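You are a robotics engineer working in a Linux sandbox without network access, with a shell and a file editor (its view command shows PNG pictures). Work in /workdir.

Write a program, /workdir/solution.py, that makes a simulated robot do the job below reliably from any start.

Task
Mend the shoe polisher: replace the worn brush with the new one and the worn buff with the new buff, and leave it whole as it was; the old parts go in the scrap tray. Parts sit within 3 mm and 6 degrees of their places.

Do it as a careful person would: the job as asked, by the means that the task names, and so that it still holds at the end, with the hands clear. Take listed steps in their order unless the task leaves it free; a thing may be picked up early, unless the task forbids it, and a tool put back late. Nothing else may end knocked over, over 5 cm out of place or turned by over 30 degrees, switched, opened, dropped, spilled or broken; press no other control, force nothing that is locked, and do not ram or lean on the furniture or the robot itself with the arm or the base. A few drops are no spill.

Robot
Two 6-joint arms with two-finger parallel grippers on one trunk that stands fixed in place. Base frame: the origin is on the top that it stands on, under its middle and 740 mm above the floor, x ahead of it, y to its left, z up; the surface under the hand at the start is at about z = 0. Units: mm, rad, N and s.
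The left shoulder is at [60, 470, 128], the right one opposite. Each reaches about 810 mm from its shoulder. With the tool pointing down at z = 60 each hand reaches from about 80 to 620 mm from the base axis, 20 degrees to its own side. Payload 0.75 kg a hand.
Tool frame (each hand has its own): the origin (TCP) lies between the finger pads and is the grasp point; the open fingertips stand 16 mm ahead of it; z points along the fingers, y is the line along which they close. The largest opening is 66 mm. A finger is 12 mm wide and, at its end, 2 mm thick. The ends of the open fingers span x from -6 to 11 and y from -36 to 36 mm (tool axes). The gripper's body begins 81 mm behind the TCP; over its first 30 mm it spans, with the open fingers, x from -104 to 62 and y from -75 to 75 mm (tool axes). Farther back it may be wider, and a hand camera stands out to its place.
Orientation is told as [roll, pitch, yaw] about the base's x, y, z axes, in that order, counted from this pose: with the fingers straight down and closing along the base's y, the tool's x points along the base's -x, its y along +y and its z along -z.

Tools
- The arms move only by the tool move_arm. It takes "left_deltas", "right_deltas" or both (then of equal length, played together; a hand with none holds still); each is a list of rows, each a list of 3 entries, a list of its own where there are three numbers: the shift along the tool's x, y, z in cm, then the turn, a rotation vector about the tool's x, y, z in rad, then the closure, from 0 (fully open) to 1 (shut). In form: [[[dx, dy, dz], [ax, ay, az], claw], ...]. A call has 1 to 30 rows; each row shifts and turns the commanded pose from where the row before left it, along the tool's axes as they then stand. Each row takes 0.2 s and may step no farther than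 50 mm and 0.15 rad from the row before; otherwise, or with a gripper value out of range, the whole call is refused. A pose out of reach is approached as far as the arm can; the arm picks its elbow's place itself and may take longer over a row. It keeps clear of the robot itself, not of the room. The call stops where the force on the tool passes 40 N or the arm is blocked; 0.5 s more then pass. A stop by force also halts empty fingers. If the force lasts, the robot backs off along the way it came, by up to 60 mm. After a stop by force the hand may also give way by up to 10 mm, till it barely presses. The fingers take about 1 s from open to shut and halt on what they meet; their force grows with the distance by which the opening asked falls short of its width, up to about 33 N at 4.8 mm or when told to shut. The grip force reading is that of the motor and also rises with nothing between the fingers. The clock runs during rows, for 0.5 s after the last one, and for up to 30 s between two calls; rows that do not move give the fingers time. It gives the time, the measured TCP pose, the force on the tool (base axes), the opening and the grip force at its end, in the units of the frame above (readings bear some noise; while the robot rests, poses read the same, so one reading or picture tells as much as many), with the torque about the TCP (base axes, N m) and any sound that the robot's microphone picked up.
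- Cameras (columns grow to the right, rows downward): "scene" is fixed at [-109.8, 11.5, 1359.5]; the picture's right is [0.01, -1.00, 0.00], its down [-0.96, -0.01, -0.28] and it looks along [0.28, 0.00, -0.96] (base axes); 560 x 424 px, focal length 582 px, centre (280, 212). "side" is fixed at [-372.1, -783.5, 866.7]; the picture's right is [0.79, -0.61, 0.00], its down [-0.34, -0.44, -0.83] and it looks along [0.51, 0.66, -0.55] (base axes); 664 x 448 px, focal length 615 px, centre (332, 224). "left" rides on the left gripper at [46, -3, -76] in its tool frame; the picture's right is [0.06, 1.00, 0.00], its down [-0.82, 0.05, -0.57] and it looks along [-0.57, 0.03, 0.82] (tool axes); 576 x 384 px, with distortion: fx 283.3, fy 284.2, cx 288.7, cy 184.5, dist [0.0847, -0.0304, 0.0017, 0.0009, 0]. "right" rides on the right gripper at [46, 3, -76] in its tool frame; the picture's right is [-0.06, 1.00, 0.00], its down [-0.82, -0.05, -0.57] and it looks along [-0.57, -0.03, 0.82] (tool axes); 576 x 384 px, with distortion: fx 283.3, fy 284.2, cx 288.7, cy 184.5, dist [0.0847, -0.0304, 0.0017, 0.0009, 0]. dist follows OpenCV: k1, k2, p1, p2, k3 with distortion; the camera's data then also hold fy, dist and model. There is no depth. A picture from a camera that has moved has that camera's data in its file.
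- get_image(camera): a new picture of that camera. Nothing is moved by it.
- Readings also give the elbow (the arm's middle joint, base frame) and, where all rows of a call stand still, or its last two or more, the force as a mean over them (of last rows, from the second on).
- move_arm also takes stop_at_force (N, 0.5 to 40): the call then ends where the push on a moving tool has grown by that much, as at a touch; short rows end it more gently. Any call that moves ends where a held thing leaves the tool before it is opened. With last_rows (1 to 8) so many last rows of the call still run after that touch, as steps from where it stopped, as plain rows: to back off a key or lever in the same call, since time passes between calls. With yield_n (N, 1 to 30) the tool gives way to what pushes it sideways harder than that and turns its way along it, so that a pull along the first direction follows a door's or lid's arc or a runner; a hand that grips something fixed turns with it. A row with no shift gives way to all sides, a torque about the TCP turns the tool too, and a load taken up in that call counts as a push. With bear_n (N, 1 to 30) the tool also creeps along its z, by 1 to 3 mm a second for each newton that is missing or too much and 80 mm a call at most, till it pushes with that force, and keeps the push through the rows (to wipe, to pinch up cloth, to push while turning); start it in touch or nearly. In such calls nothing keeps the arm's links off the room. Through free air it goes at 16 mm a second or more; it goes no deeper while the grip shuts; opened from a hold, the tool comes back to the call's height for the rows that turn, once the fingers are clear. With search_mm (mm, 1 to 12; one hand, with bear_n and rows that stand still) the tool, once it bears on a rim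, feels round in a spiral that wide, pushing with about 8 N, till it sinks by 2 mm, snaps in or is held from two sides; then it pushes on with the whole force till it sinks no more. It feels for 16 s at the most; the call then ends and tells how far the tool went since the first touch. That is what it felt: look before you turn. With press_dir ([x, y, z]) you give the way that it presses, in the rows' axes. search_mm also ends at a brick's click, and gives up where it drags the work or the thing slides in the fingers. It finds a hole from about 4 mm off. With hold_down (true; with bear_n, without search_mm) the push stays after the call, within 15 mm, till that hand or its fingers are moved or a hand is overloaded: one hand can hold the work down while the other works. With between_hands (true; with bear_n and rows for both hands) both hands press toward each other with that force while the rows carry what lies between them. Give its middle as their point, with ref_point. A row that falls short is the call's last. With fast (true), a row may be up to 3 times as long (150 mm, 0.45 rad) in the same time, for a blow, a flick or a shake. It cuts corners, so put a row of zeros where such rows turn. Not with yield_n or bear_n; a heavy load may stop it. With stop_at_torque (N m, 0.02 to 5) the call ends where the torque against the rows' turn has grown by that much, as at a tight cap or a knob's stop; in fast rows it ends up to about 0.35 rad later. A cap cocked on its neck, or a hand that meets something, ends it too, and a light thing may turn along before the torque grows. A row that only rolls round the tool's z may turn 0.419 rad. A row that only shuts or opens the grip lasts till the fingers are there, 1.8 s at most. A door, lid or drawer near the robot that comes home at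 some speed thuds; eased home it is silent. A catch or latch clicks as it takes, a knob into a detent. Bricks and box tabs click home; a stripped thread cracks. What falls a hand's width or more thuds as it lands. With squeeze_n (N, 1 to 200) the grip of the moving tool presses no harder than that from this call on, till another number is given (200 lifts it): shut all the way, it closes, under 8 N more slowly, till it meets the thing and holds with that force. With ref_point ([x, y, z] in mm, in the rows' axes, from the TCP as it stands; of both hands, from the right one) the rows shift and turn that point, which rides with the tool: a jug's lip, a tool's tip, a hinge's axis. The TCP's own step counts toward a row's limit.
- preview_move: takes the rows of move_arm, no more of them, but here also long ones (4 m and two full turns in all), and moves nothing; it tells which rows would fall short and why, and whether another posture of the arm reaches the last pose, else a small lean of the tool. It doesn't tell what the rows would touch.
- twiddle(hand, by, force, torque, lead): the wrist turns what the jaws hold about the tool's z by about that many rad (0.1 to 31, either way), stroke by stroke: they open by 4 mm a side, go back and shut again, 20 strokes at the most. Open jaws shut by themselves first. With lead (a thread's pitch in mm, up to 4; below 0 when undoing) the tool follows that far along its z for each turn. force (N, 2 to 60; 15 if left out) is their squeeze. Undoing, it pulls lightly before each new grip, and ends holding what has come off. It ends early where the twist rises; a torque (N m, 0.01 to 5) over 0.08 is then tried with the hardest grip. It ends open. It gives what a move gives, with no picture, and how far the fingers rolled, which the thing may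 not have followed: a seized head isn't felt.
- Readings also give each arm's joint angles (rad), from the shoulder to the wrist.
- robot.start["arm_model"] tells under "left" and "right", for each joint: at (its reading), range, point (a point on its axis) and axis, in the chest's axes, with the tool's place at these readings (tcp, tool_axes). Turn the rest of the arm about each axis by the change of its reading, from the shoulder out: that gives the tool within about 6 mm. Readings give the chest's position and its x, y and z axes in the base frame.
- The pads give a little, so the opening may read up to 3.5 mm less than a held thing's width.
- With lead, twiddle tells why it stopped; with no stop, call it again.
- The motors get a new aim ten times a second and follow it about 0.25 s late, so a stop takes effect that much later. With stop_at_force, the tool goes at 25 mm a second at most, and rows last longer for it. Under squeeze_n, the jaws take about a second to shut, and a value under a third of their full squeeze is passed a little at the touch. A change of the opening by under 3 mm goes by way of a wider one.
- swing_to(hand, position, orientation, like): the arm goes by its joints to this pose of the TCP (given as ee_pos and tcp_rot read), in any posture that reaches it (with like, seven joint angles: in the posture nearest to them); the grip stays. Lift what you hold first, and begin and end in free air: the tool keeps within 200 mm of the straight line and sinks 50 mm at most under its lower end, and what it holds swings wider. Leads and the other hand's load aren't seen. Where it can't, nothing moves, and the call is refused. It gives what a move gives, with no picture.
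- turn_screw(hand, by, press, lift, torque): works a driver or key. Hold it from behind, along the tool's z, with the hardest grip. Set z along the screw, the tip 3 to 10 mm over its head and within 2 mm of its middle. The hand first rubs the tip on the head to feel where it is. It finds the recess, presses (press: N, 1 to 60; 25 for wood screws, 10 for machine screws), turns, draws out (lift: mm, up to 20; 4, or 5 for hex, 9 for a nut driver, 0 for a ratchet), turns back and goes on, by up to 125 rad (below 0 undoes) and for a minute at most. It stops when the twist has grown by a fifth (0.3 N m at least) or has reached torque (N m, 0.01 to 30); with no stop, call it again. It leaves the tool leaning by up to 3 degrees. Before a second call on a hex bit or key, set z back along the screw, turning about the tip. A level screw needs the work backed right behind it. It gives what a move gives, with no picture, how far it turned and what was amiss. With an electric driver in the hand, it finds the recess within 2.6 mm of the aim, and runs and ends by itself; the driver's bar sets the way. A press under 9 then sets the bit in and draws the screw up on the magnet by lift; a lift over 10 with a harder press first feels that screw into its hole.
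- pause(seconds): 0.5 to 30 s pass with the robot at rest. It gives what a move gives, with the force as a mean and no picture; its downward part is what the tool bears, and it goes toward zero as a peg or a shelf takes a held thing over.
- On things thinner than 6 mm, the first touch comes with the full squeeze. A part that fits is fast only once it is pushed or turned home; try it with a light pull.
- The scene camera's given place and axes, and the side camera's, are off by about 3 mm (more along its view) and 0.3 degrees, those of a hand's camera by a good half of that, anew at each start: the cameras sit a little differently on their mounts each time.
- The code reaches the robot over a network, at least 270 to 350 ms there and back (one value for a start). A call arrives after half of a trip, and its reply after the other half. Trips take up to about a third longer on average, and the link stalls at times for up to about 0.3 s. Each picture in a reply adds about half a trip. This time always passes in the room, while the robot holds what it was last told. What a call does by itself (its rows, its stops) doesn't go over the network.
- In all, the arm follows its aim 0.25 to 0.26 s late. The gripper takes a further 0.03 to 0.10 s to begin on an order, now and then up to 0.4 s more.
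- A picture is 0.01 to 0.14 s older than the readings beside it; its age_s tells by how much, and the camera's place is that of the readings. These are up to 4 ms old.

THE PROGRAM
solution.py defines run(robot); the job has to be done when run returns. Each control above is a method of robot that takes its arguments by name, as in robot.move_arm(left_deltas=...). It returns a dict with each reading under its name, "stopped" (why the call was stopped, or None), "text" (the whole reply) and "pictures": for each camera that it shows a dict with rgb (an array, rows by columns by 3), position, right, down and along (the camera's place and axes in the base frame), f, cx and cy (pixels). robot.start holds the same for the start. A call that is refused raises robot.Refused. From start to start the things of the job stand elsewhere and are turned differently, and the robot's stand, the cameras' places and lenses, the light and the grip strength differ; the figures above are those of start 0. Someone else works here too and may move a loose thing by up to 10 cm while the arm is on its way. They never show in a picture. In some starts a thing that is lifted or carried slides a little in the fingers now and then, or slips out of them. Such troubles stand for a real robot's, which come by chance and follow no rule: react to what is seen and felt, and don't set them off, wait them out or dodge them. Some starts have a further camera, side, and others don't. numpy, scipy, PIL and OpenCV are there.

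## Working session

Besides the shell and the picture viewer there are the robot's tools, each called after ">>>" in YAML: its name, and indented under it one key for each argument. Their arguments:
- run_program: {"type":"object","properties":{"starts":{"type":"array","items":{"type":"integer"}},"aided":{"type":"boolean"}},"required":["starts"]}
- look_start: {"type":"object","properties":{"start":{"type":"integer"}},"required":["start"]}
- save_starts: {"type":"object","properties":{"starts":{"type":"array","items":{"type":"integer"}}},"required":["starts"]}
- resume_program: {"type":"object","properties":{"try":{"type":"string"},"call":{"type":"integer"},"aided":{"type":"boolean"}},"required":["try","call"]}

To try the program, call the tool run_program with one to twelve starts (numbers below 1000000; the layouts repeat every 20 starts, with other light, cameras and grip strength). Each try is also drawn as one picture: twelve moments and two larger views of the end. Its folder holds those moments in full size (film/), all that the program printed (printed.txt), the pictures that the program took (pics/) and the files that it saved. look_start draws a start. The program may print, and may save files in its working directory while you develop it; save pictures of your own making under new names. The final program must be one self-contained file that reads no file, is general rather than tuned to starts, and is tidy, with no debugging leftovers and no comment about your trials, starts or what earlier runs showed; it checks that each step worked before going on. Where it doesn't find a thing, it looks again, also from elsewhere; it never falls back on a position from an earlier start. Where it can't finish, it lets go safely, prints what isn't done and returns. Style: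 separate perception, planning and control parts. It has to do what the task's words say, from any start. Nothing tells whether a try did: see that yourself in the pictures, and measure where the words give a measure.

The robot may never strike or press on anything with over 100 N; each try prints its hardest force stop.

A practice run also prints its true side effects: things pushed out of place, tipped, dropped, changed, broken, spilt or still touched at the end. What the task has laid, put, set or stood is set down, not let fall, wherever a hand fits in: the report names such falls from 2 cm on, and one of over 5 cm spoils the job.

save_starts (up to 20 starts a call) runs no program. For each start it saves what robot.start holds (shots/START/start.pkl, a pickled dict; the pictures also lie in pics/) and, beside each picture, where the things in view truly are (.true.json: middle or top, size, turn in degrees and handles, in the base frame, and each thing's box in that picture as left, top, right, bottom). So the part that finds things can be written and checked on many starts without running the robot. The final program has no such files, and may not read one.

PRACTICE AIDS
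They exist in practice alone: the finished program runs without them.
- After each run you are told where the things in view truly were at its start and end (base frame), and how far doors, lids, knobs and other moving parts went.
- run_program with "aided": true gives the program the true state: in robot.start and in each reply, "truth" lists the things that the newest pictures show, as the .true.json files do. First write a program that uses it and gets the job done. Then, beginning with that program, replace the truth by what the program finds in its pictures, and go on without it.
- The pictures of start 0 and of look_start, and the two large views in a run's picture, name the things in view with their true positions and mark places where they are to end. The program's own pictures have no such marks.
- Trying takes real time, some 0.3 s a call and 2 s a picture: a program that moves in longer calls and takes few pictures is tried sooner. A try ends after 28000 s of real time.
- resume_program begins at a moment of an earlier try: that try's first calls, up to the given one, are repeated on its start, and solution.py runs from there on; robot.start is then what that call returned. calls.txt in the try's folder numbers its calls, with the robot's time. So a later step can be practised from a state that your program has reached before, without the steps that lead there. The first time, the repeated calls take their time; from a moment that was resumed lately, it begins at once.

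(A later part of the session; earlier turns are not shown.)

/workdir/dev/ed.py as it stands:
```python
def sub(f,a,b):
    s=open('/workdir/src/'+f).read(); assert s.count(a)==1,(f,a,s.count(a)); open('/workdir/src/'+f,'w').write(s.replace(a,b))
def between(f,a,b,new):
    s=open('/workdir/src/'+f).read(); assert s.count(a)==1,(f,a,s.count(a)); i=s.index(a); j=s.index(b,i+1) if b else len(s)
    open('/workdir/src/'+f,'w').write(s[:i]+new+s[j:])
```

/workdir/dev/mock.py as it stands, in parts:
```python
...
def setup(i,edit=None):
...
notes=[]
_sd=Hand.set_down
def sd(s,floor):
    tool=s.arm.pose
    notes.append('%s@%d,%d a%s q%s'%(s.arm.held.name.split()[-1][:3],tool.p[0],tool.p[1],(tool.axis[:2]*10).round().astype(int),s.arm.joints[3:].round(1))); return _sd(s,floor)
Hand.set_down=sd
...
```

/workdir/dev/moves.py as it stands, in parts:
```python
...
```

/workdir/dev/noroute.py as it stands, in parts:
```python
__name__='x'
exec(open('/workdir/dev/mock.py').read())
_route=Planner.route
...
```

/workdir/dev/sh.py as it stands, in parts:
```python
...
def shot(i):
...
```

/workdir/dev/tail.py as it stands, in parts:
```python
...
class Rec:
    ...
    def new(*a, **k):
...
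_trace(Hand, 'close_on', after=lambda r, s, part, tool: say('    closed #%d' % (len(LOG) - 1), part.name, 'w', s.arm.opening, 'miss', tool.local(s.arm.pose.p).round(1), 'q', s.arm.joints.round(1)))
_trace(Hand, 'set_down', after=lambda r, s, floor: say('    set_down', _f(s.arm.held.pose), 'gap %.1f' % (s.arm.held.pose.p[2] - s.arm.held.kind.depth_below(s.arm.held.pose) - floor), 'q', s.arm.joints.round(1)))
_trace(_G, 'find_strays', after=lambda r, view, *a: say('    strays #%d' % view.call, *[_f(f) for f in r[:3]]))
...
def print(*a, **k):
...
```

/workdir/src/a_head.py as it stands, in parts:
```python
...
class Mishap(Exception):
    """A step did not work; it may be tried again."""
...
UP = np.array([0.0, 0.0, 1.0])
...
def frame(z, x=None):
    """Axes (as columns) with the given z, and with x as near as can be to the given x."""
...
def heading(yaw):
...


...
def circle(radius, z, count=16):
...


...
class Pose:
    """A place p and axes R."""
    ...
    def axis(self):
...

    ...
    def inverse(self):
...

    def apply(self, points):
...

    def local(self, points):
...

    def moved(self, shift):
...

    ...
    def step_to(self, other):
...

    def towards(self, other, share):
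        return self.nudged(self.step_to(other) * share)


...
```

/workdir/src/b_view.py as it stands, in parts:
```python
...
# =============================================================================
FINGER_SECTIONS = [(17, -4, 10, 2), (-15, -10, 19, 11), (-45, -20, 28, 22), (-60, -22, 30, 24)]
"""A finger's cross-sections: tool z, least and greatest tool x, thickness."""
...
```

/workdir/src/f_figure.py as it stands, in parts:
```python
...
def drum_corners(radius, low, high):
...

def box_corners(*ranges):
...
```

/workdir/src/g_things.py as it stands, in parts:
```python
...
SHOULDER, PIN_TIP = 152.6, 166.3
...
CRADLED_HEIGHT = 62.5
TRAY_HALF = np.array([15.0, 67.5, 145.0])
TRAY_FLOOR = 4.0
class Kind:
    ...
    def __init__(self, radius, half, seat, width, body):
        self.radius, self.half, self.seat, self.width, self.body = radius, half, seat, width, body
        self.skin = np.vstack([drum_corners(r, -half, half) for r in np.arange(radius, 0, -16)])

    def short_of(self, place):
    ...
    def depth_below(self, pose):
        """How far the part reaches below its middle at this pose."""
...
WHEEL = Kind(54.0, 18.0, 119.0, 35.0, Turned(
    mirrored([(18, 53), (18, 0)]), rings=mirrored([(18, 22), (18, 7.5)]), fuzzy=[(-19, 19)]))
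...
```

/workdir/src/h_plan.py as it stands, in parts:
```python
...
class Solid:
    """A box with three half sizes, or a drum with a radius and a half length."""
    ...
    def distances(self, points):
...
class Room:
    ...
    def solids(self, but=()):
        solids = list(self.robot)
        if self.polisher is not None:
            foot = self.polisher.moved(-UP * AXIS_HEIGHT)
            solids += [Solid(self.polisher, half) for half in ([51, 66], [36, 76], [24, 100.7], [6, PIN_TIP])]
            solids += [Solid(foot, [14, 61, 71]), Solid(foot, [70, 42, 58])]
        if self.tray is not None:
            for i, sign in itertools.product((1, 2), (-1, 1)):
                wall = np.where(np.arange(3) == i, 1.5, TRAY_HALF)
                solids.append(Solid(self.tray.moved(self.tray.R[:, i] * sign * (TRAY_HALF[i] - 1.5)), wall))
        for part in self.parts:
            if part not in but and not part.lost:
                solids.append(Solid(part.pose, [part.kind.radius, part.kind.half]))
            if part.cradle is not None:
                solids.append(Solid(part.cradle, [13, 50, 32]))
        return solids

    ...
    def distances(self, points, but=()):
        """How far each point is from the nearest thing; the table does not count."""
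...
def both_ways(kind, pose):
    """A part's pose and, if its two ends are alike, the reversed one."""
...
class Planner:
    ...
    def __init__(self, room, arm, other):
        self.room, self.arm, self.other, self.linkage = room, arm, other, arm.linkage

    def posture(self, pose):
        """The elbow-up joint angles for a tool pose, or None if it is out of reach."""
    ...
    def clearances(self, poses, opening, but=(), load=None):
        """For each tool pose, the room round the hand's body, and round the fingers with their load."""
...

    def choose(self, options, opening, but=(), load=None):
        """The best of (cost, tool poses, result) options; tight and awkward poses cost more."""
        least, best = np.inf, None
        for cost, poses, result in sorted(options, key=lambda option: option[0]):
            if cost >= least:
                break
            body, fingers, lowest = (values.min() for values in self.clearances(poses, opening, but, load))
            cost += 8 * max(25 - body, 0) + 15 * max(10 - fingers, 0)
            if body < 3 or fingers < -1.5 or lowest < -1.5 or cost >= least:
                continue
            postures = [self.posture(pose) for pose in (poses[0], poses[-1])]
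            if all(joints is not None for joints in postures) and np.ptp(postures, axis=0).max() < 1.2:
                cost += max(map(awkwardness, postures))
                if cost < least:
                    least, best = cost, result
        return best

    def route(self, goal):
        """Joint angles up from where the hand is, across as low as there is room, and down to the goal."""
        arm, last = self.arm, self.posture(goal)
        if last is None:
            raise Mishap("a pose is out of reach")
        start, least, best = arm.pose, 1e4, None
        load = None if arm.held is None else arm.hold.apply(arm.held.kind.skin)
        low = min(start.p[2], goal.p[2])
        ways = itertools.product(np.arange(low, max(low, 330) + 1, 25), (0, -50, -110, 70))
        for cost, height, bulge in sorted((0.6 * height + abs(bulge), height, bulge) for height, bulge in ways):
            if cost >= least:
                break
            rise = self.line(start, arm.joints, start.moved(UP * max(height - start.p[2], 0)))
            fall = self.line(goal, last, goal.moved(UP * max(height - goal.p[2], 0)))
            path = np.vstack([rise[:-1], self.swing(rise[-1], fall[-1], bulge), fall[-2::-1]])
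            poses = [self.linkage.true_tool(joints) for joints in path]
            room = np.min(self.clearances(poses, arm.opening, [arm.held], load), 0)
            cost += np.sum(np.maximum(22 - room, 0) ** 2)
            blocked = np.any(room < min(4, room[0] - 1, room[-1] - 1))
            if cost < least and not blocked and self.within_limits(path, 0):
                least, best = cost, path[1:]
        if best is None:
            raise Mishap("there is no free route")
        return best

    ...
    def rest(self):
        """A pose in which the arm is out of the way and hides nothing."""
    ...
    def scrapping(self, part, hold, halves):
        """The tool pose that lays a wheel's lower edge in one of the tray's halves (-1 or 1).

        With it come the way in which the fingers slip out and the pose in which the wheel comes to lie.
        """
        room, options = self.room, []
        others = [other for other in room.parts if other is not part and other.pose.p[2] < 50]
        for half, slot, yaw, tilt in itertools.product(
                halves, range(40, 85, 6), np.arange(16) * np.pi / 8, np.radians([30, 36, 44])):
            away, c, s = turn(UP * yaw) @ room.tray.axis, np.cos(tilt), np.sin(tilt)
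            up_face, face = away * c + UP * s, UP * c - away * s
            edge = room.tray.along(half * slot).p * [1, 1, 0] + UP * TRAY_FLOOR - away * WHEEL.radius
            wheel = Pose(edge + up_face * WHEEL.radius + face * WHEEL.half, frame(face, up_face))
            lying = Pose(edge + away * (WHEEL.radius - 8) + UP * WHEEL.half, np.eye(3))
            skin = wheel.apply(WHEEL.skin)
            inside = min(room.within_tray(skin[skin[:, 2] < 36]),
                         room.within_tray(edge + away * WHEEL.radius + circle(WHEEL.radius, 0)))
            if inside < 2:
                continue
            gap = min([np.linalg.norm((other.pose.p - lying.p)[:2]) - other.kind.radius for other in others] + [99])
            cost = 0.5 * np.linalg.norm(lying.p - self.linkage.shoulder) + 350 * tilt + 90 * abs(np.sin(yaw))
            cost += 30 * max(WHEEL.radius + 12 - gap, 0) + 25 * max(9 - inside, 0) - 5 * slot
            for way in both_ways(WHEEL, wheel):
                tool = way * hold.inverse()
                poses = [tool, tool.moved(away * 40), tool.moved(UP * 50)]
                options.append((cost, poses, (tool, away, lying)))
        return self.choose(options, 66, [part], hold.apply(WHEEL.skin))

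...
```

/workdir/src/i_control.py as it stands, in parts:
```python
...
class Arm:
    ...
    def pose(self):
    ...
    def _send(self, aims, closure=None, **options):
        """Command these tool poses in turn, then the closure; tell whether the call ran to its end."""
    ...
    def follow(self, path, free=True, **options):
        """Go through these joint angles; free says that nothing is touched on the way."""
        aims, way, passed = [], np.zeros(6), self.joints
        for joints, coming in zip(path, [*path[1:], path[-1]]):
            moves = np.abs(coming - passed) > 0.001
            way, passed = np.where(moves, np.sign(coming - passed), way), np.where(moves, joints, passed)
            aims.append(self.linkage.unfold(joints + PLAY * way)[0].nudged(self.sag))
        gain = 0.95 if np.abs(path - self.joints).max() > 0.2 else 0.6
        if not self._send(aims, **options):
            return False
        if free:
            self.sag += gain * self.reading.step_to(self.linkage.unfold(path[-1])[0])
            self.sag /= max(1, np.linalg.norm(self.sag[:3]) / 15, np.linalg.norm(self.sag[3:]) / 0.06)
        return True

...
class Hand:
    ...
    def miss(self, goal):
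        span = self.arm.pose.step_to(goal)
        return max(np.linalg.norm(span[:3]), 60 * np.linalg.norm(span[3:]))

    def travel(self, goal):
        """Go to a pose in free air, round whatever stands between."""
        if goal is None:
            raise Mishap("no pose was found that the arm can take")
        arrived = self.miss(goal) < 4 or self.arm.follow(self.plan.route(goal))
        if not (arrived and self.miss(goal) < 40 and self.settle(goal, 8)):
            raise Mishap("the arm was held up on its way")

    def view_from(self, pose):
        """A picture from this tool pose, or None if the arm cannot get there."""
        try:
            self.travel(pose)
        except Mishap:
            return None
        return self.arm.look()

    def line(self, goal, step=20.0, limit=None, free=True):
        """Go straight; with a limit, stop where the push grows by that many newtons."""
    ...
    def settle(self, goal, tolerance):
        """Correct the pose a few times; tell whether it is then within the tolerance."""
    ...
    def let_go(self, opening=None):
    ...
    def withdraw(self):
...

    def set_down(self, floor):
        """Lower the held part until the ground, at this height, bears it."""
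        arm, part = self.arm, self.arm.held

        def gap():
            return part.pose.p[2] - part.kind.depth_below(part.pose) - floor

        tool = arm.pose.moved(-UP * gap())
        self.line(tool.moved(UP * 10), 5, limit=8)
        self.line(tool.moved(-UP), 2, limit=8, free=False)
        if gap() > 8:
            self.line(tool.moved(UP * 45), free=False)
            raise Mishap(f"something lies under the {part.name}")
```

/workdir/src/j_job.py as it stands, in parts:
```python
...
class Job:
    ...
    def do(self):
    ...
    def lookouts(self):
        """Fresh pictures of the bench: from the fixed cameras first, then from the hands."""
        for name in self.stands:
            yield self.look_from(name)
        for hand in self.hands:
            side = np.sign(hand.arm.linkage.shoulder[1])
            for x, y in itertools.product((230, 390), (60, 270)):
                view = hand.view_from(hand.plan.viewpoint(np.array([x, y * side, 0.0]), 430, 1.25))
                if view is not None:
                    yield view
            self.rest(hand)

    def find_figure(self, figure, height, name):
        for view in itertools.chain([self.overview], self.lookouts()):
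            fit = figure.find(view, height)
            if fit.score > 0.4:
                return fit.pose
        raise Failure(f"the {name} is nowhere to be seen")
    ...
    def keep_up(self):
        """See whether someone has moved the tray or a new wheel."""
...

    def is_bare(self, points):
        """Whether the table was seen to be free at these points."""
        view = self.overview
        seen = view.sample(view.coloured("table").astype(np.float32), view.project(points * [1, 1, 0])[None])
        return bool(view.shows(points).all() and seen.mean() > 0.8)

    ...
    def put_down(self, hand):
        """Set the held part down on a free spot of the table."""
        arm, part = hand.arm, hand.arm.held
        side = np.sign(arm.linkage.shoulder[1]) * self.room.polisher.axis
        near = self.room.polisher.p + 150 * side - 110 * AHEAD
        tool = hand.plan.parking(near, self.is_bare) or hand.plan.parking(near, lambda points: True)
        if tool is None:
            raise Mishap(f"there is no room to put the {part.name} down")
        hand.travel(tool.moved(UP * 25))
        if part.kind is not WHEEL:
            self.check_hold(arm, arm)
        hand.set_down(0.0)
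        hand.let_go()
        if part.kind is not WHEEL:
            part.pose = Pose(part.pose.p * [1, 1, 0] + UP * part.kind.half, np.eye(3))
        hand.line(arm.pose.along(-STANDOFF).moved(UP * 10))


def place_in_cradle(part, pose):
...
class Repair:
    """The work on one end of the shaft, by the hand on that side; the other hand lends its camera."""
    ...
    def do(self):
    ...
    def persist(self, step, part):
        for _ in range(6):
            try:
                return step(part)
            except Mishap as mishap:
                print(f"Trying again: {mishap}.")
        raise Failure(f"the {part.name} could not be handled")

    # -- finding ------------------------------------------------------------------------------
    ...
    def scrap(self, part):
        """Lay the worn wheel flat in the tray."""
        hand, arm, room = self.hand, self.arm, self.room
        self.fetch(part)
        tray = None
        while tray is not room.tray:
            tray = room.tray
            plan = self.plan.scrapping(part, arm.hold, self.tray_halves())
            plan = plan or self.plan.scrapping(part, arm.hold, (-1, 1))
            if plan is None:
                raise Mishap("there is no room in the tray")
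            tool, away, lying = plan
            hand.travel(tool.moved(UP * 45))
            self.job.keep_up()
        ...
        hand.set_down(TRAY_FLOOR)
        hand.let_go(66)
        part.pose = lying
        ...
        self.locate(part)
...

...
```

```bash
cd /workdir && cat runs/016_start10/trace.txt | cut -c1-220; ls runs/016_start10 runs/016_start10/film; cat dev/vt.py dev/sh.py
```

```text
    figure green #3 fit 0.97 L19614 P[ 284.  -123.6   95. ] a[ -1. 100.   0.] [10.3  0.8  0. ]
    figure green #3 fit 0.24 L23200 P[366.4 430.9  95. ] a[85. 53.  0.] [32.4 -6.5  0. ]
    figure green #3 fit 0.18 L23104 P[353.7 424.4  95. ] a[24. 97.  0.] [19.9 63.   0. ]
    figure green #3 fit 0.15 L20763 P[594.6 -89.7  95. ] a[-97.  25.   0.] [53.3 23.   0. ]
    figure red #3 fit 0.82 L39766 P[341.8  28.7  15. ] a[-95.  32.   0.] [ 1.5 -7.4  0. ]
    survey 548 [1, 7, 9] [-2. -2.  5. -0. -2. -1.] [  5.   2.   0.  -3.   2.   7. -15.  -7.   2.  76.   3. -54.  -1.  -0.  -1.  -0.  -0.   0.] [ -0.   1.   0.  -1. -12.   3.   7.  11.  -1. -39. -12. -28.   1.  -1.  -0.  
    survey 548 [1, 7, 9] [-2. -2.  5. -0. -2. -1.] [  5.   2.   0.  -3.   2.   7. -15.  -7.   2.  76.   3. -54.  -1.  -0.  -1.  -0.  -0.   0.] [ -0.   1.   0.  -1. -12.   3.   7.  11.  -1. -39. -12. -28.   1.  -1.  -0.  
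    polisher #36 fit 0.67 L5013 P[ 287.8 -126.7   95.4] a[  0. 100.   0.] d[ 0.4  3.7 -3.1] 1.0deg
    figure red #3 fit 0.83 L39762 P[343.2  27.3  15. ] a[-95.  32.   0.] [ 1.4 -1.4  0. ]
    figure brown #3 fit 0.93 L6769 P[325.7 231.9  62.5] a[  4. 100.   0.] [ 1.7 -0.1  0. ]
    figure yellow #3 fit 0.90 L7755 P[ 352.  -417.    62.5] a[-53.  84.   0.] [ 1.5 -4.7  0. ]
    rim 0.68
    rim 0.31
#37 make_way new brush
    way [0. 0. 0.]
#38 park brush cap
    shaft #41 fit 0.70 L229 P[287.6  36.5  95.5] a[ -0. 100.   1.] d[-0.5 -0.4 -1.1] 0.4deg
      #44 l lim 15 F [-2.8, 3.1, -0.4] w 47.9 
      #45 l lim 15 F [-0.1, 2.2, 1.4] w 47.9 
    closed #49 brush cap w 27.2 miss [0.7 1.4 0.3] q [ 1.   0.3  1.8  0.3  0.7 -0.8]
      #50 l lim 30 F [2.3, -4.9, 0.2] w 27.2 ['heard: pop']
    hand #52 fit 0.76 L177 P[ 74.3 153.   43.2] a[-31. -16.  94.] d[-0.9 -0.6 -1.2] 0.1deg
      #53 l lim 8 F [1.1, -1.0, 1.7] w 27.2 
      #54 l lim 8 F [0.8, -1.5, 1.4] w 27.2 
    set_down P[ 76.1 151.4  13.6] a[-31. -16.  94.] gap -2.5 q [1.1 0.2 2.4 0.9 0.9 0.9]
    rest #57 fit 0.61 L198 P[ 78.8 154.2  11.4] a[  0.  -0. 100.] d[ 2.7  2.8 -0.6] 0.3deg
#57 park brush spacer
    shaft #60 fit 0.85 L495 P[287.6  17.4  95.6] a[  0. 100.   0.] d[-0.4 -0.4 -0.7] 0.1deg
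      #62 l lim 15 F [-1.0, 3.3, 0.8] w 61.9 
      #63 l lim 15 F [-1.0, 1.7, 3.5] w 61.9 
    closed #64 brush spacer w 41.1 miss [ 0.7  1.  -1.2] q [ 1.   0.3  1.7  0.3  0.7 -0.8]
      #65 l lim 30 F [2.7, -4.5, -0.6] w 41.1 
    hand #67 fit 0.66 L541 P[153.9 256.7  38.5] a[33.  2. 94.] d[ 0.6 -0.3  0.1] 0.5deg
      #68 l lim 8 F [-0.2, -1.0, 1.4] w 41.1 
      #69 l lim 8 F [-0.7, -0.2, 1.2] w 41.1 
    set_down P[154.1 254.9  13.1] a[33.  1. 94.] gap -0.4 q [ 1.8  0.   2.6 -1.   1.  -0.6]
    rest #72 fit 0.78 L456 P[153.2 255.4   6.8] a[ -1.   0. 100.] d[-0.9  0.5 -0.2] 0.3deg
#72 make_way new brush
    way [0. 0. 0.]
#73 scrap worn brush
      #79 l lim 15 F [-0.4, -1.8, 2.0] w 55.1 
      #80 l lim 15 F [-0.4, -0.8, 1.8] w 55.1 
    closed #84 worn brush w 33.7 miss [1.  0.5 3.3] q [ 1.3  0.6  1.1 -0.3  1.4  1.3]
      #85 l lim 30 F [1.7, -6.1, 0.4] w 33.7 
!! #89 Trying again: the arm was held up on its way.
#89 scrap worn brush
      #97 l lim 8 F [0.1, 1.4, -0.4] w 33.7 ['stopped in row 4 (left hand): FORCE']
      #98 l lim 8 F [-0.6, 1.6, -0.6] w 33.7 ['stopped in row 5 (left hand): FORCE']
!! #99 Trying again: something lies under the worn brush.
#99 scrap worn brush
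      #103 l lim 8 F [-0.7, 0.3, -0.4] w 33.7 ['stopped in row 5 (left hand): FORCE']
      #104 l lim 8 F [0.2, 2.6, -0.8] w 33.7 ['stopped in row 4 (left hand): FORCE']
!! #105 Trying again: something lies under the worn brush.
#105 scrap worn brush
      #108 l lim 8 F [-0.7, 1.5, 0.0] w 33.7 ['stopped in row 5 (left hand): FORCE']
      #109 l lim 8 F [-0.8, -0.3, 1.3] w 33.7 ['stopped in row 6 (left hand): FORCE']
!! #110 Trying again: something lies under the worn brush.
#110 scrap worn brush
      #114 l lim 8 F [-0.8, 0.9, -1.0] w 33.7 ['stopped in row 4 (left hand): FORCE']
      #115 l lim 8 F [-0.2, 1.2, 0.6] w 33.7 ['stopped in row 6 (left hand): FORCE']
!! #116 Trying again: something lies under the worn brush.
#116 scrap worn brush
      #120 l lim 8 F [-0.2, 2.8, 0.9] w 33.7 ['stopped in row 4 (left hand): FORCE']
      #121 l lim 8 F [-0.5, 2.4, -0.5] w 33.7 ['stopped in row 4 (left hand): FORCE']
!! #122 Trying again: something lies under the worn brush.
!! #122 Not done: replacing the brush and replacing the buff, because the worn brush could not be handled.
!! #122 The left hand is not clear: there is no free route.
real 337
runs/016_start10:
calls.txt
film
film.png
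fits.pkl
log.pkl
pics
printed.txt
solution.py
trace.txt

runs/016_start10/film:
00_0s.png
01_14s.png
02_37s.png
03_58s.png
04_79s.png
05_102s.png
06_126s.png
07_152s.png
08_169s.png
09_205s.png
10_226s.png
11_254s.png
import sys,pickle,glob,os,json,time
sys.path.insert(0,'/workdir/dev')
for f in sorted(glob.glob('/workdir/src/*.py')): exec(compile(open(f).read(),f,'exec'))
np.set_printoptions(precision=2,suppress=True,linewidth=200)
from PIL import Image,ImageDraw
def views(run,cams=('left','right'),car=None):
    L=pickle.load(open(f'/workdir/runs/{run}/log.pkl','rb')); out=[]; last=None; st=L[0][2]
    car=car or {**{n:Linkage(st,n) for n in('left','right')},**{n:Stand(st['pictures'][n]) for n in('scene','side') if n in st['pictures']}}
    for n,kw,r in L:
        if 'time' in r and 'left_ee_pos' in r: last=r
        if n=='get_image' and kw['camera'] in cams:
            c=kw['camera']; p=r['pictures'][c]
            v=View(p,car[c],np.array(last[c+'_joint angles'])[car[c].moving],last[c+'_grip_width']) if c in('left','right') else View(p,car[c])
            v.reading=last; v.truth=r.get('truth'); v.cam=c; v.tag=r.get('tag',''); out.append(v)
    return out
def draw(view,items=(),crop=None,scale=1,text='',cover=False,gamma=1.0):
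    a=255*(view.rgb/255)**gamma
    if cover: a[...,2]+=60*view.covered
    im=Image.fromarray(np.clip(a,0,255).astype('uint8'))
    if crop is None: crop=(0,0,im.width,im.height)
    im=im.crop(crop); im=im.resize((int(im.width*scale),int(im.height*scale)),Image.BICUBIC); d=ImageDraw.Draw(im)
    for k,px in enumerate(items):
        for u,v in px: 
            x,y=(u+.5-crop[0])*scale,(v+.5-crop[1])*scale; d.point((x,y),fill=[(0,255,255),(255,0,255),(255,255,0),(0,0,255)][k%4])
    d.text((2,2),text,fill=(255,255,255)); return im
def sheet(ims,cols,out='/workdir/v/a.png'):
    W=max(i.width for i in ims);H=max(i.height for i in ims); m=Image.new('RGB',(W*cols,H*((len(ims)+cols-1)//cols)))
    for k,i in enumerate(ims): m.paste(i,((k%cols)*W,(k//cols)*H))
    m.save(out)
exec(open('/workdir/dev/vt.py').read())
def shot(i):
    st=pickle.load(open(f'/workdir/shots/{i}/start.pkl','rb')); T={}
    for c in('scene','side','left','right'):
        try: d=json.load(open(f'/workdir/shots/{i}/pics/000_{c}.true.json'))
        except: continue
        for t in (d if isinstance(d,list) else d['things']):
            if 'centre' in t: T[t['name']]=t
    T['c']=np.array(T['worn brush']['centre'])-[0,119,0] if 'worn brush' in T else np.array(T['worn buff']['centre'])+[0,119,0]
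    V={}
    for c,p in st['pictures'].items():
        if c in('left','right'):
            k=Linkage(st,c); V[c]=View(p,k,k.zero,66)
        else: V[c]=View(p,Stand(p))
    return st,T,V
```

View /workdir/runs/016_start10/film.png

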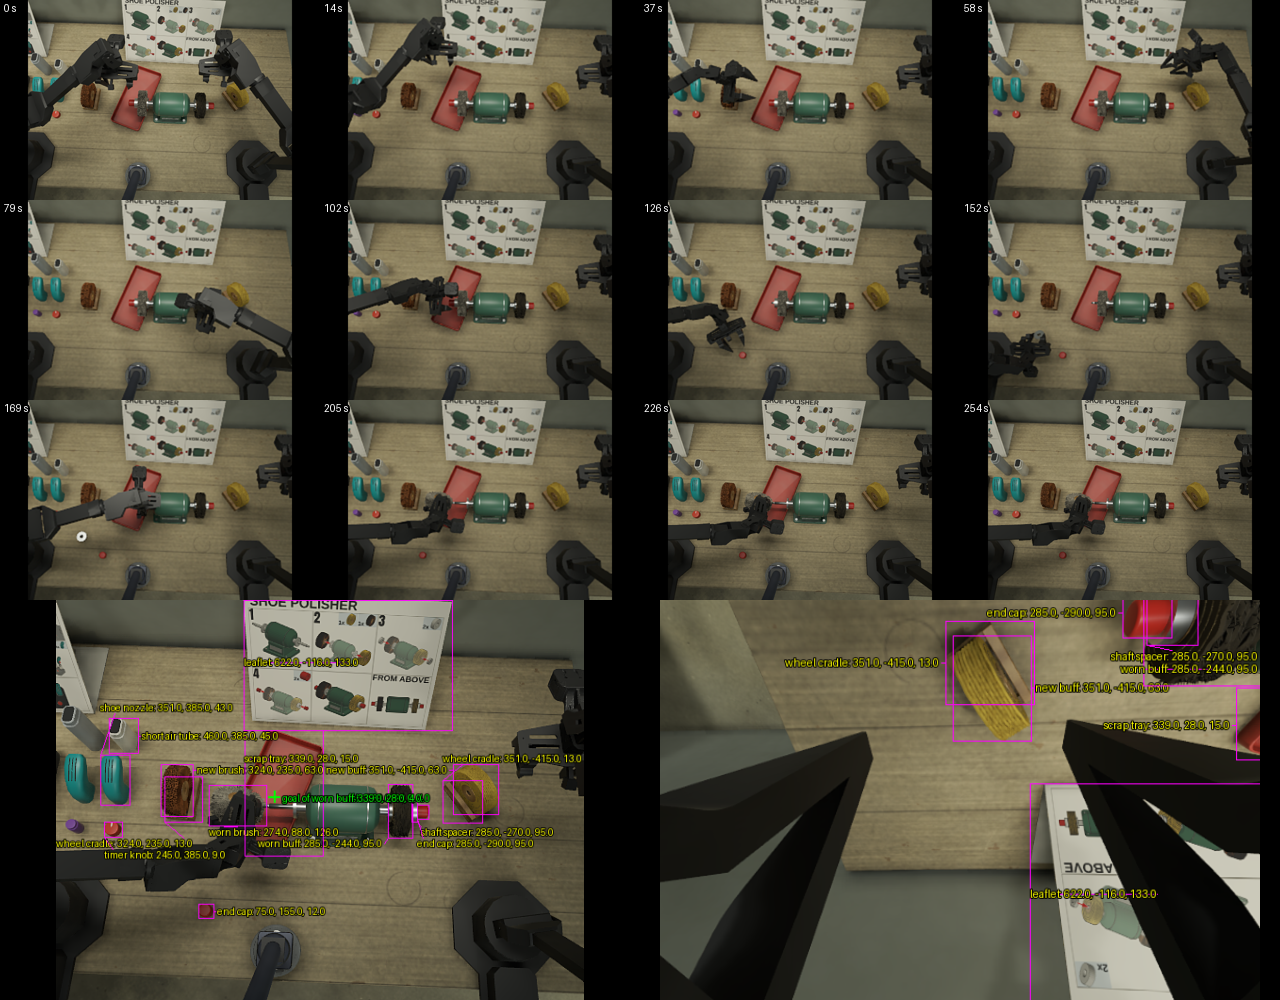

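```bash
cd /workdir && python3 dev/moves.py 016_start10 84 99; ls runs/016_start10/pics | tail -12
```

```text
84 l 2 cmd [ 1.  -1.  -3.2] got [-0.4  0.  -0.2] dq cmd [ 0  9 -4 -3 -1 -6] got [0 0 1 2 0 2] F [-1.2, 1.3, 0.3] w 33.7 
85 l 15 cmd [ 2.7 75.1  3. ] got [ 1.5 71.3 -0.2] dq cmd [ -58 -257  402   -5 -156  -19] got [ -53 -241  389   -3 -153  -16] F [1.7, -6.1, 0.4] w 33.7 
86 l 26 cmd [-13.  -23.7  -5.8] got [ 4.7  1.5 -6.6] dq cmd [  195   -95   375  -718  -394 -1193] got [  152  -123   418  -719  -371 -1184] F [0.0, 18.4, -0.5] w 33.7 
87 l 2 cmd [-12.3 -12.2   0.1] got [-1.4 -6.3  2.1] dq cmd [ 29   8 -11  -4 -14  -2] got [  7   8 -14  -8  -2  -9] F [0.2, 23.1, 5.4] w 33.0 
88 l 2 cmd [-1.5  0.5  6.3] got [-1.2 -1.4  0.5] dq cmd [  2 -17   2   6  -1  12] got [ 3  0 -2  1 -2  8] F [0.7, 15.3, 1.1] w 33.7 
89 l 2 cmd [-0.5  0.4 -0.7] got [-1.3 -1.2  1.2] dq cmd [  1   0   2   1  -1 -11] got [ 1 -4  1  2 -8 -5] F [1.7, 12.1, 0.3] w 34.0 
90 l 6 cmd [ 4.4  2.9 -8.2] got [-25.4 -12.    0.9] dq cmd [-10  17   2  -3   1   1] got [ 58  -7   7  -3 -10  18] F [-7.4, 15.2, 3.9] w 34.0 
91 l 1 cmd [ 9.8  1.3 -0.2] got [-1.3 -5.9  0.1] dq cmd [-24   7 -11   6  -3 -15] got [  2  10 -16   4  -7 -12] F [-9.7, 12.5, 4.4] w 33.7 
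92 l 1 cmd [7.  9.2 2.8] got [15.8  6.3  0.1] dq cmd [-16 -19  18  -2   6  -3] got [-39  -1  -3   9  -7 -25] F [0.2, -0.4, 0.3] w 33.7 
94 l 1 cmd [ -6.9  -1.9 -12.7] got [ 1.9 -0.3 -3. ] dq cmd [ 18  24  12 -19  -3  39] got [  1  11   4 -28   1  37] F [-1.1, 2.1, 4.1] w 33.7 
95 l 1 cmd [-4.2  0.4  5.9] got [-2.4  0.5 -2.4] dq cmd [  7 -20   6  10  -2  -4] got [4 1 3 6 1 2] F [1.4, -2.5, -0.2] w 33.7 
96 l 1 cmd [-2.1  0.2  0.1] got [-4.3  0.7 -3. ] dq cmd [ 4 -3  4  1  0 -6] got [ 8 -2 12 -1 -6  0] F [1.1, -5.1, 0.9] w 33.7 
97 l 6 cmd [  1.5   0.8 -35.8] got [-0.4  2.5 -5.3] dq cmd [ -6  66  37 -70 -48 104] got [  0   3  14 -10  -6  15] F [0.1, 1.4, -0.4] w 33.7 STOP
98 l 17 cmd [ -0.4   0.1 -36.5] got [ 0.2  1.  -2.4] dq cmd [ -2  67  43 -85 -55 124] got [-2  2  4  2 -4 -1] F [-0.6, 1.6, -0.6] w 33.7 STOP
99 l 1 cmd [-1.  -5.9 26.3] got [-0.2 -3.3 16.5] dq cmd [  5 -35 -41  35  26 -54] got [ -1 -24 -30  42  16 -67] F [0.8, 0.2, -1.1] w 33.7 
093_scene.json
093_scene.png
117_scene.json
117_scene.png
124_scene.json
124_scene.png
130_scene.json
130_scene.png
136_scene.json
136_scene.png
142_scene.json
142_scene.png
```

```bash
cd /workdir && cat > /tmp/lay.py <<'E'
exec(open('/workdir/dev/sh.py').read())
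for i in range(20):
    st,T,V=shot(i); c=T['c']
    def rel(n): 
        t=T.get(n); return '   none   ' if t is None else '%4d,%4d y%4d'%(t['centre'][0]-c[0],t['centre'][1]-c[1],t['yaw'])
    print(i,'c',c[:2].round(),'| tray',rel('scrap tray'),'| brush',rel('new brush'),'| buff',rel('new buff'),'| leaf',rel('leaflet'), 'side' in st['pictures'], [n for n in T if n not in('c','scrap tray','new brush','new buff','leaflet','worn brush','worn buff','end cap','shaft spacer','wheel cradle')][:3])
E
python3 /tmp/lay.py
```

```text
0 c [235.  25.] | tray  170,   0 y -90 | brush  168, 301 y   5 | buff   39,-314 y  31 | leaf  349,   0 y -90 True ['shoe nozzle', 'short air tube']
1 c [285.  25.] | tray  170,   0 y -90 | brush  102, 330 y -18 | buff  213,-302 y -14 | leaf  353,  37 y -90 True []
2 c [235. -25.] | tray  170,   0 y -90 | brush  114, 240 y -23 | buff  120,-219 y -13 | leaf  351, -14 y -90 True ['shoe nozzle']
3 c [235. -75.] | tray  170,   0 y -90 | brush  -10, 327 y  40 | buff   80,-315 y  37 | leaf  357,   3 y -91 True []
4 c [235.  25.] | tray  143, -80 y -99 | brush  162, 206 y  32 | buff   52,-344 y   7 | leaf  351,   2 y -90 True []
5 c [235.  25.] | tray  170,   0 y -90 | brush   44, 257 y -38 | buff   51,-378 y -20 | leaf  349,   0 y -90 True ['shoe nozzle', 'short air tube']
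6 c [285. -25.] | tray  154,-100 y -86 | brush   75, 367 y   1 | buff  140,-329 y  29 | leaf  352, -12 y -91 True []
7 c [285.  25.] | tray  143, -84 y  83 | brush   31, 245 y -30 | buff   53,-344 y  21 | leaf  349,   0 y -90 True []
8 c [235.  25.] | tray  170,   0 y -90 | brush   45, 287 y  39 | buff  166,-309 y -27 | leaf  353,   5 y -91 True ['shoe nozzle']
9 c [ 285. -125.] | tray    none    | brush   99, 341 y -26 | buff  195,-300 y -22 | leaf    none    True ['shoe nozzle', 'long air tube', 'scent cartridge']
10 c [ 285. -125.] | tray   54, 153 y -19 | brush   39, 360 y  -3 | buff   66,-290 y  34 | leaf  337,   9 y -91 True ['shoe nozzle', 'timer knob', 'short air tube']
11 c [185.  25.] | tray  144,  48 y  82 | brush    6, 287 y -34 | buff   30,-221 y  -1 | leaf  356,  78 y -90 True ['short air tube', 'shoe nozzle', 'long air tube']
12 c [ 285. -125.] | tray    none    | brush  183, 321 y -25 | buff   47,-317 y  25 | leaf    none    True ['long air tube', 'shoe nozzle', 'short air tube']
13 c [235. -75.] | tray  170,   0 y -90 | brush   27, 301 y  19 | buff   87,-288 y  38 | leaf  356, -53 y -91 True ['shoe nozzle']
14 c [285.  25.] | tray  140,  50 y  97 | brush  113, 350 y -35 | buff   38,-310 y  -7 | leaf  353,  29 y -88 True ['shoe nozzle']
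15 c [285. -25.] | tray  148,  79 y -83 | brush   78, 296 y  -9 | buff   -6,-227 y  15 | leaf  347,  19 y -91 True ['shoe nozzle', 'timer knob', 'short air tube']
16 c [285.  25.] | tray  170,   0 y -90 | brush  113, 362 y  23 | buff   26,-231 y  14 | leaf  355,   2 y -92 True ['shoe nozzle']
17 c [285. -25.] | tray  170,   0 y -90 | brush  216, 305 y -36 | buff   19,-284 y  19 | leaf  357,   6 y -89 True []
18 c [235. -75.] | tray  170,   0 y -90 | brush   23, 221 y   2 | buff   60,-346 y  -4 | leaf    none    True ['long air tube', 'short air tube', 'shoe nozzle']
19 c [285. -75.] | tray  145,  85 y 102 | brush   61, 339 y  37 | buff   22,-250 y  23 | leaf  349,   0 y -90 True ['shoe nozzle']
```

```bash
cd /workdir && cat > /tmp/forces.py <<'E'
import pickle,glob,numpy as np
for d in sorted(glob.glob('runs/016_start*')):
    L=pickle.load(open(d+'/log.pkl','rb')); F=[]
    for i,(n,kw,r) in enumerate(L):
        if n=='move_arm':
            s='left' if 'left_deltas' in kw else 'right'
            if len(kw[s+'_deltas'])>=8 and 'stop_at_force' not in kw: F.append(np.linalg.norm(r[s+'_contact_force']))
    F=np.sort(F); print(d,len(F),np.median(F).round(1),F[-5:].round(1))
E
python3 /tmp/forces.py; grep -h -B6 -A3 "slipped" runs/01[56]_*/trace.txt | cut -c1-200
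```

```text
runs/016_start10 24 3.6 [ 5.7  7.   7.3  8.4 18.4]
runs/016_start12 55 2.9 [5.5 6.3 7.5 7.6 8.9]
runs/016_start13 54 2.5 [6.6 6.6 7.4 8.3 8.7]
runs/016_start14 57 2.9 [5.9 6.4 7.4 7.7 8.7]
runs/016_start15 54 3.1 [5.9 6.  6.8 8.4 8.7]
runs/016_start16 54 2.8 [5.2 5.2 5.4 5.7 7.2]
runs/016_start2 51 3.2 [5.7 6.  6.5 7.  9.1]
runs/016_start4 53 3.0 [5.6 5.7 5.8 6.7 8.4]
runs/016_start6 57 2.9 [ 6.7  7.5  7.8  8.5 10.7]
runs/016_start7 64 2.5 [6.3 7.1 7.1 8.9 9.5]
runs/016_start8 52 2.8 [5.6 5.9 6.3 6.8 8.4]
runs/016_start9 51 3.3 [5.4 6.5 7.  7.5 8.5]
#218 mount new buff
    figure yellow #223 fit 0.85 L6168 P[ 424.5 -351.2   62.5] a[-54.  84.   0.] [1.4 0.9 0. ]
      #226 r lim 15 F [0.4, 0.0, 1.8] w 54.5 
      #227 r lim 15 F [0.7, -0.2, 0.8] w 54.5 
    closed #228 new buff w 33.5 miss [-1.2  0.7  0.3] q [ 0.3  0.2  1.8  0.   1.2 -0.3]
      #230 r lim None F [-0.6, -0.1, 0.1] w 0.0 ['stopped in row 1 (right hand): the held thing left the tool']
!! #230 Trying again: the new buff slipped out of the fingers.
#230 mount new buff
#232 seek new buff
    figure yellow #234 fit 0.94 L5497 P[ 420.3 -354.9   62.5] a[-49.  87.   0.] [0.6 6.7 0. ]
--
    confirm True P[ 54.9 133.7   7. ] a[  0.   0. 100.]
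    rest #138 fit 0.86 L458 P[ 54.9 133.8   7.5] a[ -0.   0. 100.] d[ 0.3 -0.4  0.2] 0.5deg
      #140 l lim 15 F [-0.9, 3.6, 1.2] w 61.6 
      #141 l lim 15 F [1.4, -0.1, 1.3] w 61.6 
    closed #142 brush spacer w 41.6 miss [0.2 0.8 0.6] q [1.3 0.1 2.4 0.9 0.6 1.4]
      #144 l lim None F [1.0, -0.4, 0.8] w 0.0 ['stopped in row 8 (left hand): the held thing left the tool']
!! #144 Trying again: the brush spacer slipped out of the fingers.
#144 mount brush spacer
#145 seek brush spacer
    strays #147 fit 0.63 L267 P[ 54.9 107.8   7. ] a[ -0.   0. 100.] fit 0.62 L267 P[ 54.9 107.8   7. ] a[ -0.   0. 100.] fit 0.42 L158 P[ 20. -22.  21.] a[100.  -8.  -1.]
```

```bash
cd /workdir && cat > /tmp/slips.py <<'E'
import pickle,glob,numpy as np
for d in sorted(glob.glob('runs/01[456]_start*')):
    try: L=pickle.load(open(d+'/log.pkl','rb'))
    except: continue
    for i,(n,kw,r) in enumerate(L):
        if n=='move_arm' and r['stopped'] and 'left the tool' in r['stopped']:
            s='left' if 'left_deltas' in kw else 'right'
            print(d)
            for j in range(i-4,i+1):
                m,k,q=L[j]
                if m=='move_arm': print('   ',j,q['time'],len(k.get(s+'_deltas',[])),q[s+'_ee_pos'],q[s+'_grip_width'],q.get('heard'),(q['stopped'] or '')[:60])
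E
python3 /tmp/slips.py
```

```text
runs/014_start1
    311 587.9 1 [279.1, -228.3, 19.7] 61.6 None 
    312 588.9 1 [279.8, -227.7, 20.6] 61.6 None 
    313 590.6 1 [280.0, -227.8, 21.0] 41.6 None 
    314 592.0 3 [280.6, -228.0, 42.3] 41.6 None 
    315 596.5 30 [217.0, -276.8, 61.8] 0.0 None stopped in row 12 (right hand): the held thing left the tool
runs/016_start6
    226 505.8 8 [426.0, -352.4, 116.3] 54.5 None 
    227 507.2 3 [425.9, -352.7, 105.8] 54.5 None 
    228 509.4 2 [426.0, -351.9, 105.3] 33.5 None 
    229 511.1 4 [425.7, -351.5, 134.2] 17.5 None 
    230 512.7 14 [426.4, -352.1, 138.5] 0.0 None stopped in row 1 (right hand): the held thing left the tool;
runs/016_start7
    140 322.6 7 [60.4, 133.8, 27.1] 61.6 None 
    141 324.2 3 [55.4, 131.5, 18.4] 61.6 None 
    142 326.5 2 [55.2, 131.7, 18.4] 41.6 None 
    143 327.9 3 [55.5, 131.6, 38.8] 41.6 None 
    144 331.7 30 [56.2, 133.6, 186.9] 0.0 None stopped in row 8 (left hand): the held thing left the tool; 
```

```bash
cd /workdir && cat > /tmp/e1.py <<'E'
exec(open('/workdir/dev/ed.py').read())
sub('g_things.py','''        self.skin = np.vstack([drum_corners(r, -half, half) for r in np.arange(radius, 0, -16)])
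''','''        self.skin = np.vstack([circle(radius, 0)] + [drum_corners(r, -half, half) for r in np.arange(radius, 0, -16)])
''')
sub('b_view.py','''FINGER_SECTIONS = [(17, -4, 10, 2), (-15, -10, 19, 11), (-45, -20, 28, 22), (-60, -22, 30, 24)]''',
'''FINGER_SECTIONS = [(17, -4, 10, 2), (1, -7, 14.5, 6.5), (-15, -10, 19, 11), (-30, -15, 23.5, 16.5),
                   (-45, -20, 28, 22), (-60, -22, 30, 24)]''')
sub('h_plan.py','''            solids += [Solid(self.polisher, half) for half in ([51, 66], [36, 76], [24, 100.7], [6, PIN_TIP])]
''','''            solids += [Solid(self.polisher, half) for half in ([51, 66], [36, 76], [24, 100.7], [16, PIN_TIP])]
''')
sub('h_plan.py','''        self.room, self.arm, self.other, self.linkage = room, arm, other, arm.linkage
''','''        self.room, self.arm, self.other, self.linkage = room, arm, other, arm.linkage
        self.chosen, self.shunned = None, []
''')
between('h_plan.py','''    def choose(self''','''    def route(self''','''    def choose(self, options, opening, but=(), load=None):
        """The best of (cost, tool poses, result) options; tight, awkward and shunned poses cost more."""
        least, best = np.inf, None
        for cost, poses, result in sorted(options, key=lambda option: option[0]):
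            if cost >= least:
                break
            body, fingers, lowest = (values.min() for values in self.clearances(poses, opening, but, load))
            cost += 8 * max(25 - body, 0) + 15 * max(10 - fingers, 0)
            cost += sum(5 * max(40 - poses[0].apart(pose), 0) for pose in self.shunned)
            if body < 3 or fingers < -1.5 or lowest < -1.5 or cost >= least:
                continue
            postures = [self.posture(pose) for pose in (poses[0], poses[-1])]
            if all(joints is not None for joints in postures) and np.ptp(postures, axis=0).max() < 1.2:
                cost += max(map(awkwardness, postures))
                if cost < least:
                    least, best, self.chosen = cost, result, poses[0]
        return best

    def shun(self):
        """Prefer other poses to the one last chosen, which did not work."""
        self.shunned += [self.chosen] if self.chosen else []

''')
sub('a_head.py','''    def towards(self, other, share):''','''    def apart(self, other):
        """How far a hand-sized thing moves between the two poses."""
        span = self.step_to(other)
        return max(np.linalg.norm(span[:3]), 60 * np.linalg.norm(span[3:]))

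    def towards(self, other, share):''')
between('h_plan.py','''        With it come the way''','''        room, options = self.room, []
        others''','''        With it come the shift from which the wheel is brought in, the way in which the fingers
        slip out, and the pose in which the wheel comes to lie.
        """
''')
between('h_plan.py','''            for way in both_ways(WHEEL, wheel):''','''        return self.choose(options, 66, [part], hold''','''            entries = (0, UP * 42), (120, UP * 10 + up_face * 75)
            for way, (entry_cost, entry) in itertools.product(both_ways(WHEEL, wheel), entries):
                tool = way * hold.inverse()
                shifts = 0 * UP, away * 40, away * 40 + UP * 40, entry / 2, entry + UP * 45, entry
                options.append((cost + entry_cost, [tool.moved(shift) for shift in shifts], (tool, entry, away, lying)))
''')
sub('i_control.py','''        span = self.arm.pose.step_to(goal)
        return max(np.linalg.norm(span[:3]), 60 * np.linalg.norm(span[3:]))
''','''        return self.arm.pose.apart(goal)
''')
sub('i_control.py','''        if not self._send(aims, **options):
            return False
        if free:''','''        if not self._send(aims, **options) or (free and np.linalg.norm(self.force) > 16):
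            return False
        if free:''')
between('i_control.py','''        arrived = self.miss(goal) < 4''','''    def view_from''','''        if self.miss(goal) < 4:
            return
        path = self.plan.route(goal)
        if not (self.arm.follow(path) and self.miss(goal) < 40 and self.settle(goal, 8)):
            reached = np.abs(path - self.arm.joints).max(1).argmin()
            self.arm.follow(path[max(reached - 4, 0):reached + 1][::-1], free=False)
            raise Mishap("the arm was held up on its way")

''')
between('i_control.py','''    def set_down(self''',None,'''    def set_down(self, tool, floor):
        """Bring the tool to about this pose, and lower it until the ground, at this height, bears the part."""
        arm, start = self.arm, self.arm.pose

        def gap(pose):
            held = pose * arm.hold
            return held.p[2] - arm.held.kind.depth_below(held) - floor

        tool = tool.moved(-UP * gap(tool))
        self.line(tool.moved(UP * 10), 5, limit=8)
        self.line(tool.moved(-UP), 2, limit=8, free=False)
        if gap(arm.pose) > 8:
            self.line(start, free=False)
            raise Mishap(f"something lies under the {arm.held.name}")
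''')
sub('j_job.py','hand.set_down(0.0)','hand.set_down(tool, 0.0)')
between('j_job.py','''            tool, away, lying = plan''','''        hand.let_go(66)''','''            tool, entry, away, lying = plan
            hand.travel(tool.moved(entry + UP * 5))
            self.job.keep_up()
        hand.settle(tool.moved(entry), 2.0)
        hand.set_down(tool, TRAY_FLOOR)
''')
sub('j_job.py','''                print(f"Trying again: {mishap}.")
''','''                print(f"Trying again: {mishap}.")
                self.plan.shun()
''')
between('j_job.py','''        for hand in self.hands:
            try:
                if hand.arm.held''','''    def is_bare''','''        for hand in self.hands:
            for _ in range(3):
                try:
                    if hand.arm.held is not None:
                        self.put_down(hand)
                    self.rest(hand)
                    break
                except Mishap as mishap:
                    print(f"The {hand.arm.side} hand is not yet clear: {mishap}.")
                    hand.plan.shun()
                    hand.withdraw()

''')
E
python3 /tmp/e1.py
sed -i 's/^def sd(s,floor):/def sd(s,tool,floor):/; s/^    tool=s.arm.pose$/    e=s.arm.pose.p-tool.p/; s/return _sd(s,floor)/return _sd(s,tool,floor)/; s/notes.append(.%s@%d,%d a%s q%s.%(/notes.append(("SLANT " if np.hypot(*e[:2])>20 else "")+"%s@%d,%d a%s q%s"%(/' dev/mock.py
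sed -i 's/after=lambda r, s, floor: say/after=lambda r, s, tool, floor: say/' dev/tail.py
time python3 dev/mock.py 10 6
```

```text
layout 10 [ 285. -125.] [array([324., 235.]), array([ 351., -415.])] survey [6, 9]
   178 calls 1459 rows 27s cap@64,158 a[ 6 -3] q[-1.   0.9 -1. ] | spa@143,259 a[6 0] q[-0.8  1.  -0.8] | SLANT bru@251,66 a[ 6 -6] q[-1.7  0.7  0.7] | cap@116,-248 a[6 0] q[-0.8  1.1 -0.8] | spa@40,-173 a[6 3] q[-0.9  1.  -0.9] | buf@414,-13 a[-4  8] q[1.1 1.3 2.9]
layout 6 [285. -25.] [array([360., 342.]), array([ 425., -354.])] survey [9, 9]
Trying again: a pose is out of reach.
Trying again: a pose is out of reach.
Trying again: a pose is out of reach.
Trying again: a pose is out of reach.
   172 calls 1345 rows 35s cap@155,180 a[-6 -3] q[0.8 1.1 0.9] | spa@39,228 a[6 0] q[-0.6  1.2 -0.7] | bru@432,-35 a[ 1 -8] q[1.  0.7 0.2] | cap@154,-230 a[-6  3] q[0.7 1.1 0.8] | spa@40,-177 a[6 3] q[-0.9  1.  -0.9] | buf@442,-179 a[ 1 -7] q[-0.6  2.1  0.6]
real	1m1.831s
user	1m1.934s
sys	0m0.068s
```

```bash
cd /workdir && cat > /tmp/e2.py <<'E'
exec(open('/workdir/dev/ed.py').read())
sub('h_plan.py','np.radians([30, 36, 44])','np.radians([30, 36, 44, 54])')
sub('h_plan.py','(0, UP * 42)','(0, UP * 44)')
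sub('j_job.py','hand.travel(tool.moved(entry + UP * 5))','hand.travel(tool.moved(entry))')
E
python3 /tmp/e2.py
cat > dev/mockrand.py <<'E'
# mock on random layouts: mockrand.py seed0 seed1
import sys; a,b=map(int,sys.argv[1:3]); __name__='x'
exec(open('/workdir/dev/mock.py').read())
def rect_dist(pose,half,pts):
    l=np.abs(pose.local(pts)[...,1:])-half; return np.linalg.norm(np.maximum(l,0),axis=-1)+np.minimum(l.max(-1),0)
def randomise(seed):
    g=np.random.default_rng(seed)
    def edit(room,new):
        c=room.polisher.p
        foot=c*[1,1,0]+np.array([[x,y,0] for x in np.linspace(-56,56,8) for y in np.linspace(-66,66,8)])
        while True:
            p=np.array([g.uniform(150,450),c[1]+g.uniform(-220,220),15]); t=Pose(p,frame(heading(g.uniform(0,np.pi))))
            cor=t.apply(box_corners((0,),(-67.5,67.5),(-145,145)))
            if rect_dist(t,TRAY_HALF[1:],foot).min()>12 and cor[:,0].max()<c[0]+245 and rect_dist(t,TRAY_HALF[1:],np.array([[0,0,0.]]))[0]>110 and p[0]>c[0]-20: break
        room.tray=t
        for n,s in(('brush',1),('buff',-1)):
            while True:
                p=c*[1,1,0]+[g.uniform(-10,216),s*g.uniform(206,378),CRADLED_HEIGHT]; w=Pose(p,frame(heading(np.pi/2+g.uniform(-.7,.7))))
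                pts=w.apply(box_corners((0,),(-54,0,54),(-32,0,32)))
                if rect_dist(t,TRAY_HALF[1:],pts).min()>10 and Solid(room.polisher,[30,176]).distances(w.apply(WHEEL.skin)).min()>15 and abs(p[1])<440 and p[0]<500: break
            place_in_cradle(new[n],w)
    return int(g.choice([0,1,2,3,6,10,11,19])),edit
for seed in range(a,b):
    t=time.time(); i,edit=randomise(seed); job,r=setup(i,edit); notes.clear(); c=job.room.polisher.p; tr=job.room.tray
    print('seed',seed,c[:2],'tray',(tr.p-c)[:2].round(),round(np.degrees(np.arctan2(tr.axis[1],tr.axis[0]))),[(e.new.pose.p-c)[:2].round() for e in job.ends])
    try:
        for e in job.ends: Repair(job,e).do()
    except (Failure,Mishap) as e: print('  FAILED',e)
    print('  %.0fs'%(time.time()-t),' | '.join(n for n in notes if 'bu' in n[:9] or 'br' in n[:9]),flush=True)
E
export OMP_NUM_THREADS=1 OPENBLAS_NUM_THREADS=1
(timeout 560 python3 dev/mockrand.py 0 12 > v/m1.txt 2>&1 &  timeout 560 python3 dev/mockrand.py 12 24 > v/m2.txt 2>&1; wait); cat v/m1.txt v/m2.txt | uniq -c | cut -c7- | sed 's/array//g'
```

```text
1 seed 0 [185.  25.] tray [  46. -202.] 3 [([174., 363.]), ([ 142., -317.])]
6 Trying again: there is no free route.
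1   FAILED the worn brush could not be handled
1   86s 
1 seed 1 [235. -75.] tray [152. -87.] 82 [([ 20., 275.]), ([  49., -335.])]
1   22s bru@397,-77 a[ 2 -7] q[0.5 0.6 0.9] | buf@377,-225 a[1 6] q[0.7 0.9 0.2]
1 seed 2 [185.  25.] tray [ 134. -154.] 78 [([141., 279.]), ([ 124., -354.])]
1   25s bru@332,-65 a[-1 -6] q[0.5 1.  0.6] | buf@308,-176 a[-2 -7] q[-0.3  2.1  1.2]
1 seed 3 [185.  25.] tray [  53. -219.] 175 [([ 57., 260.]), ([  28., -372.])]
6 Trying again: there is no room in the tray.
1   FAILED the worn brush could not be handled
1   145s 
1 seed 4 [ 285. -125.] tray [ 18. 210.] 15 [([ 29., 356.]), ([ 194., -288.])]
6 Trying again: there is no free route.
1   FAILED the new buff could not be handled
1   35s bru@388,112 a[-6 -5] q[ 0.8  1.7 -0.5] | SLANT buf@232,66 a[7 2] q[-0.8  1.2  0. ]
1 seed 5 [ 285. -125.] tray [  13. -198.] 8 [([110., 288.]), ([ 204., -270.])]
6 Trying again: there is no room in the tray.
1   FAILED the worn brush could not be handled
1   163s 
1 seed 12 [285. -25.] tray [  73. -190.] 38 [([ 60., 325.]), ([ 187., -326.])]
1   31s bru@411,-154 a[-1 -9] q[0.9 0.9 0.4] | buf@285,-265 a[8 2] q[-1.4  0.7  0.4]
1 seed 13 [285. -75.] tray [-15. 204.] 10 [([200., 362.]), ([  32., -342.])]
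6 Trying again: there is no room in the tray.
1   FAILED the worn buff could not be handled
1   135s bru@200,116 a[6 1] q[-0.7  1.3  0.3]
1 seed 14 [285.  25.] tray [ 91. 210.] 137 [([175., 320.]), ([ 138., -324.])]
6 Trying again: there is no free route.
1   FAILED the worn buff could not be handled
1   50s bru@314,299 a[ 3 -7] q[ 1.3  0.8 -0.4]
1 seed 15 [285. -75.] tray [  67. -187.] 44 [([ 71., 236.]), ([ 211., -339.])]
6 Trying again: there is no free route.
1   FAILED the worn brush could not be handled
1   82s 
1 seed 16 [285. -25.] tray [  51. -210.] 157 [([183., 214.]), ([  53., -370.])]
6 Trying again: there is no room in the tray.
1   FAILED the worn brush could not be handled
1   211s 
```

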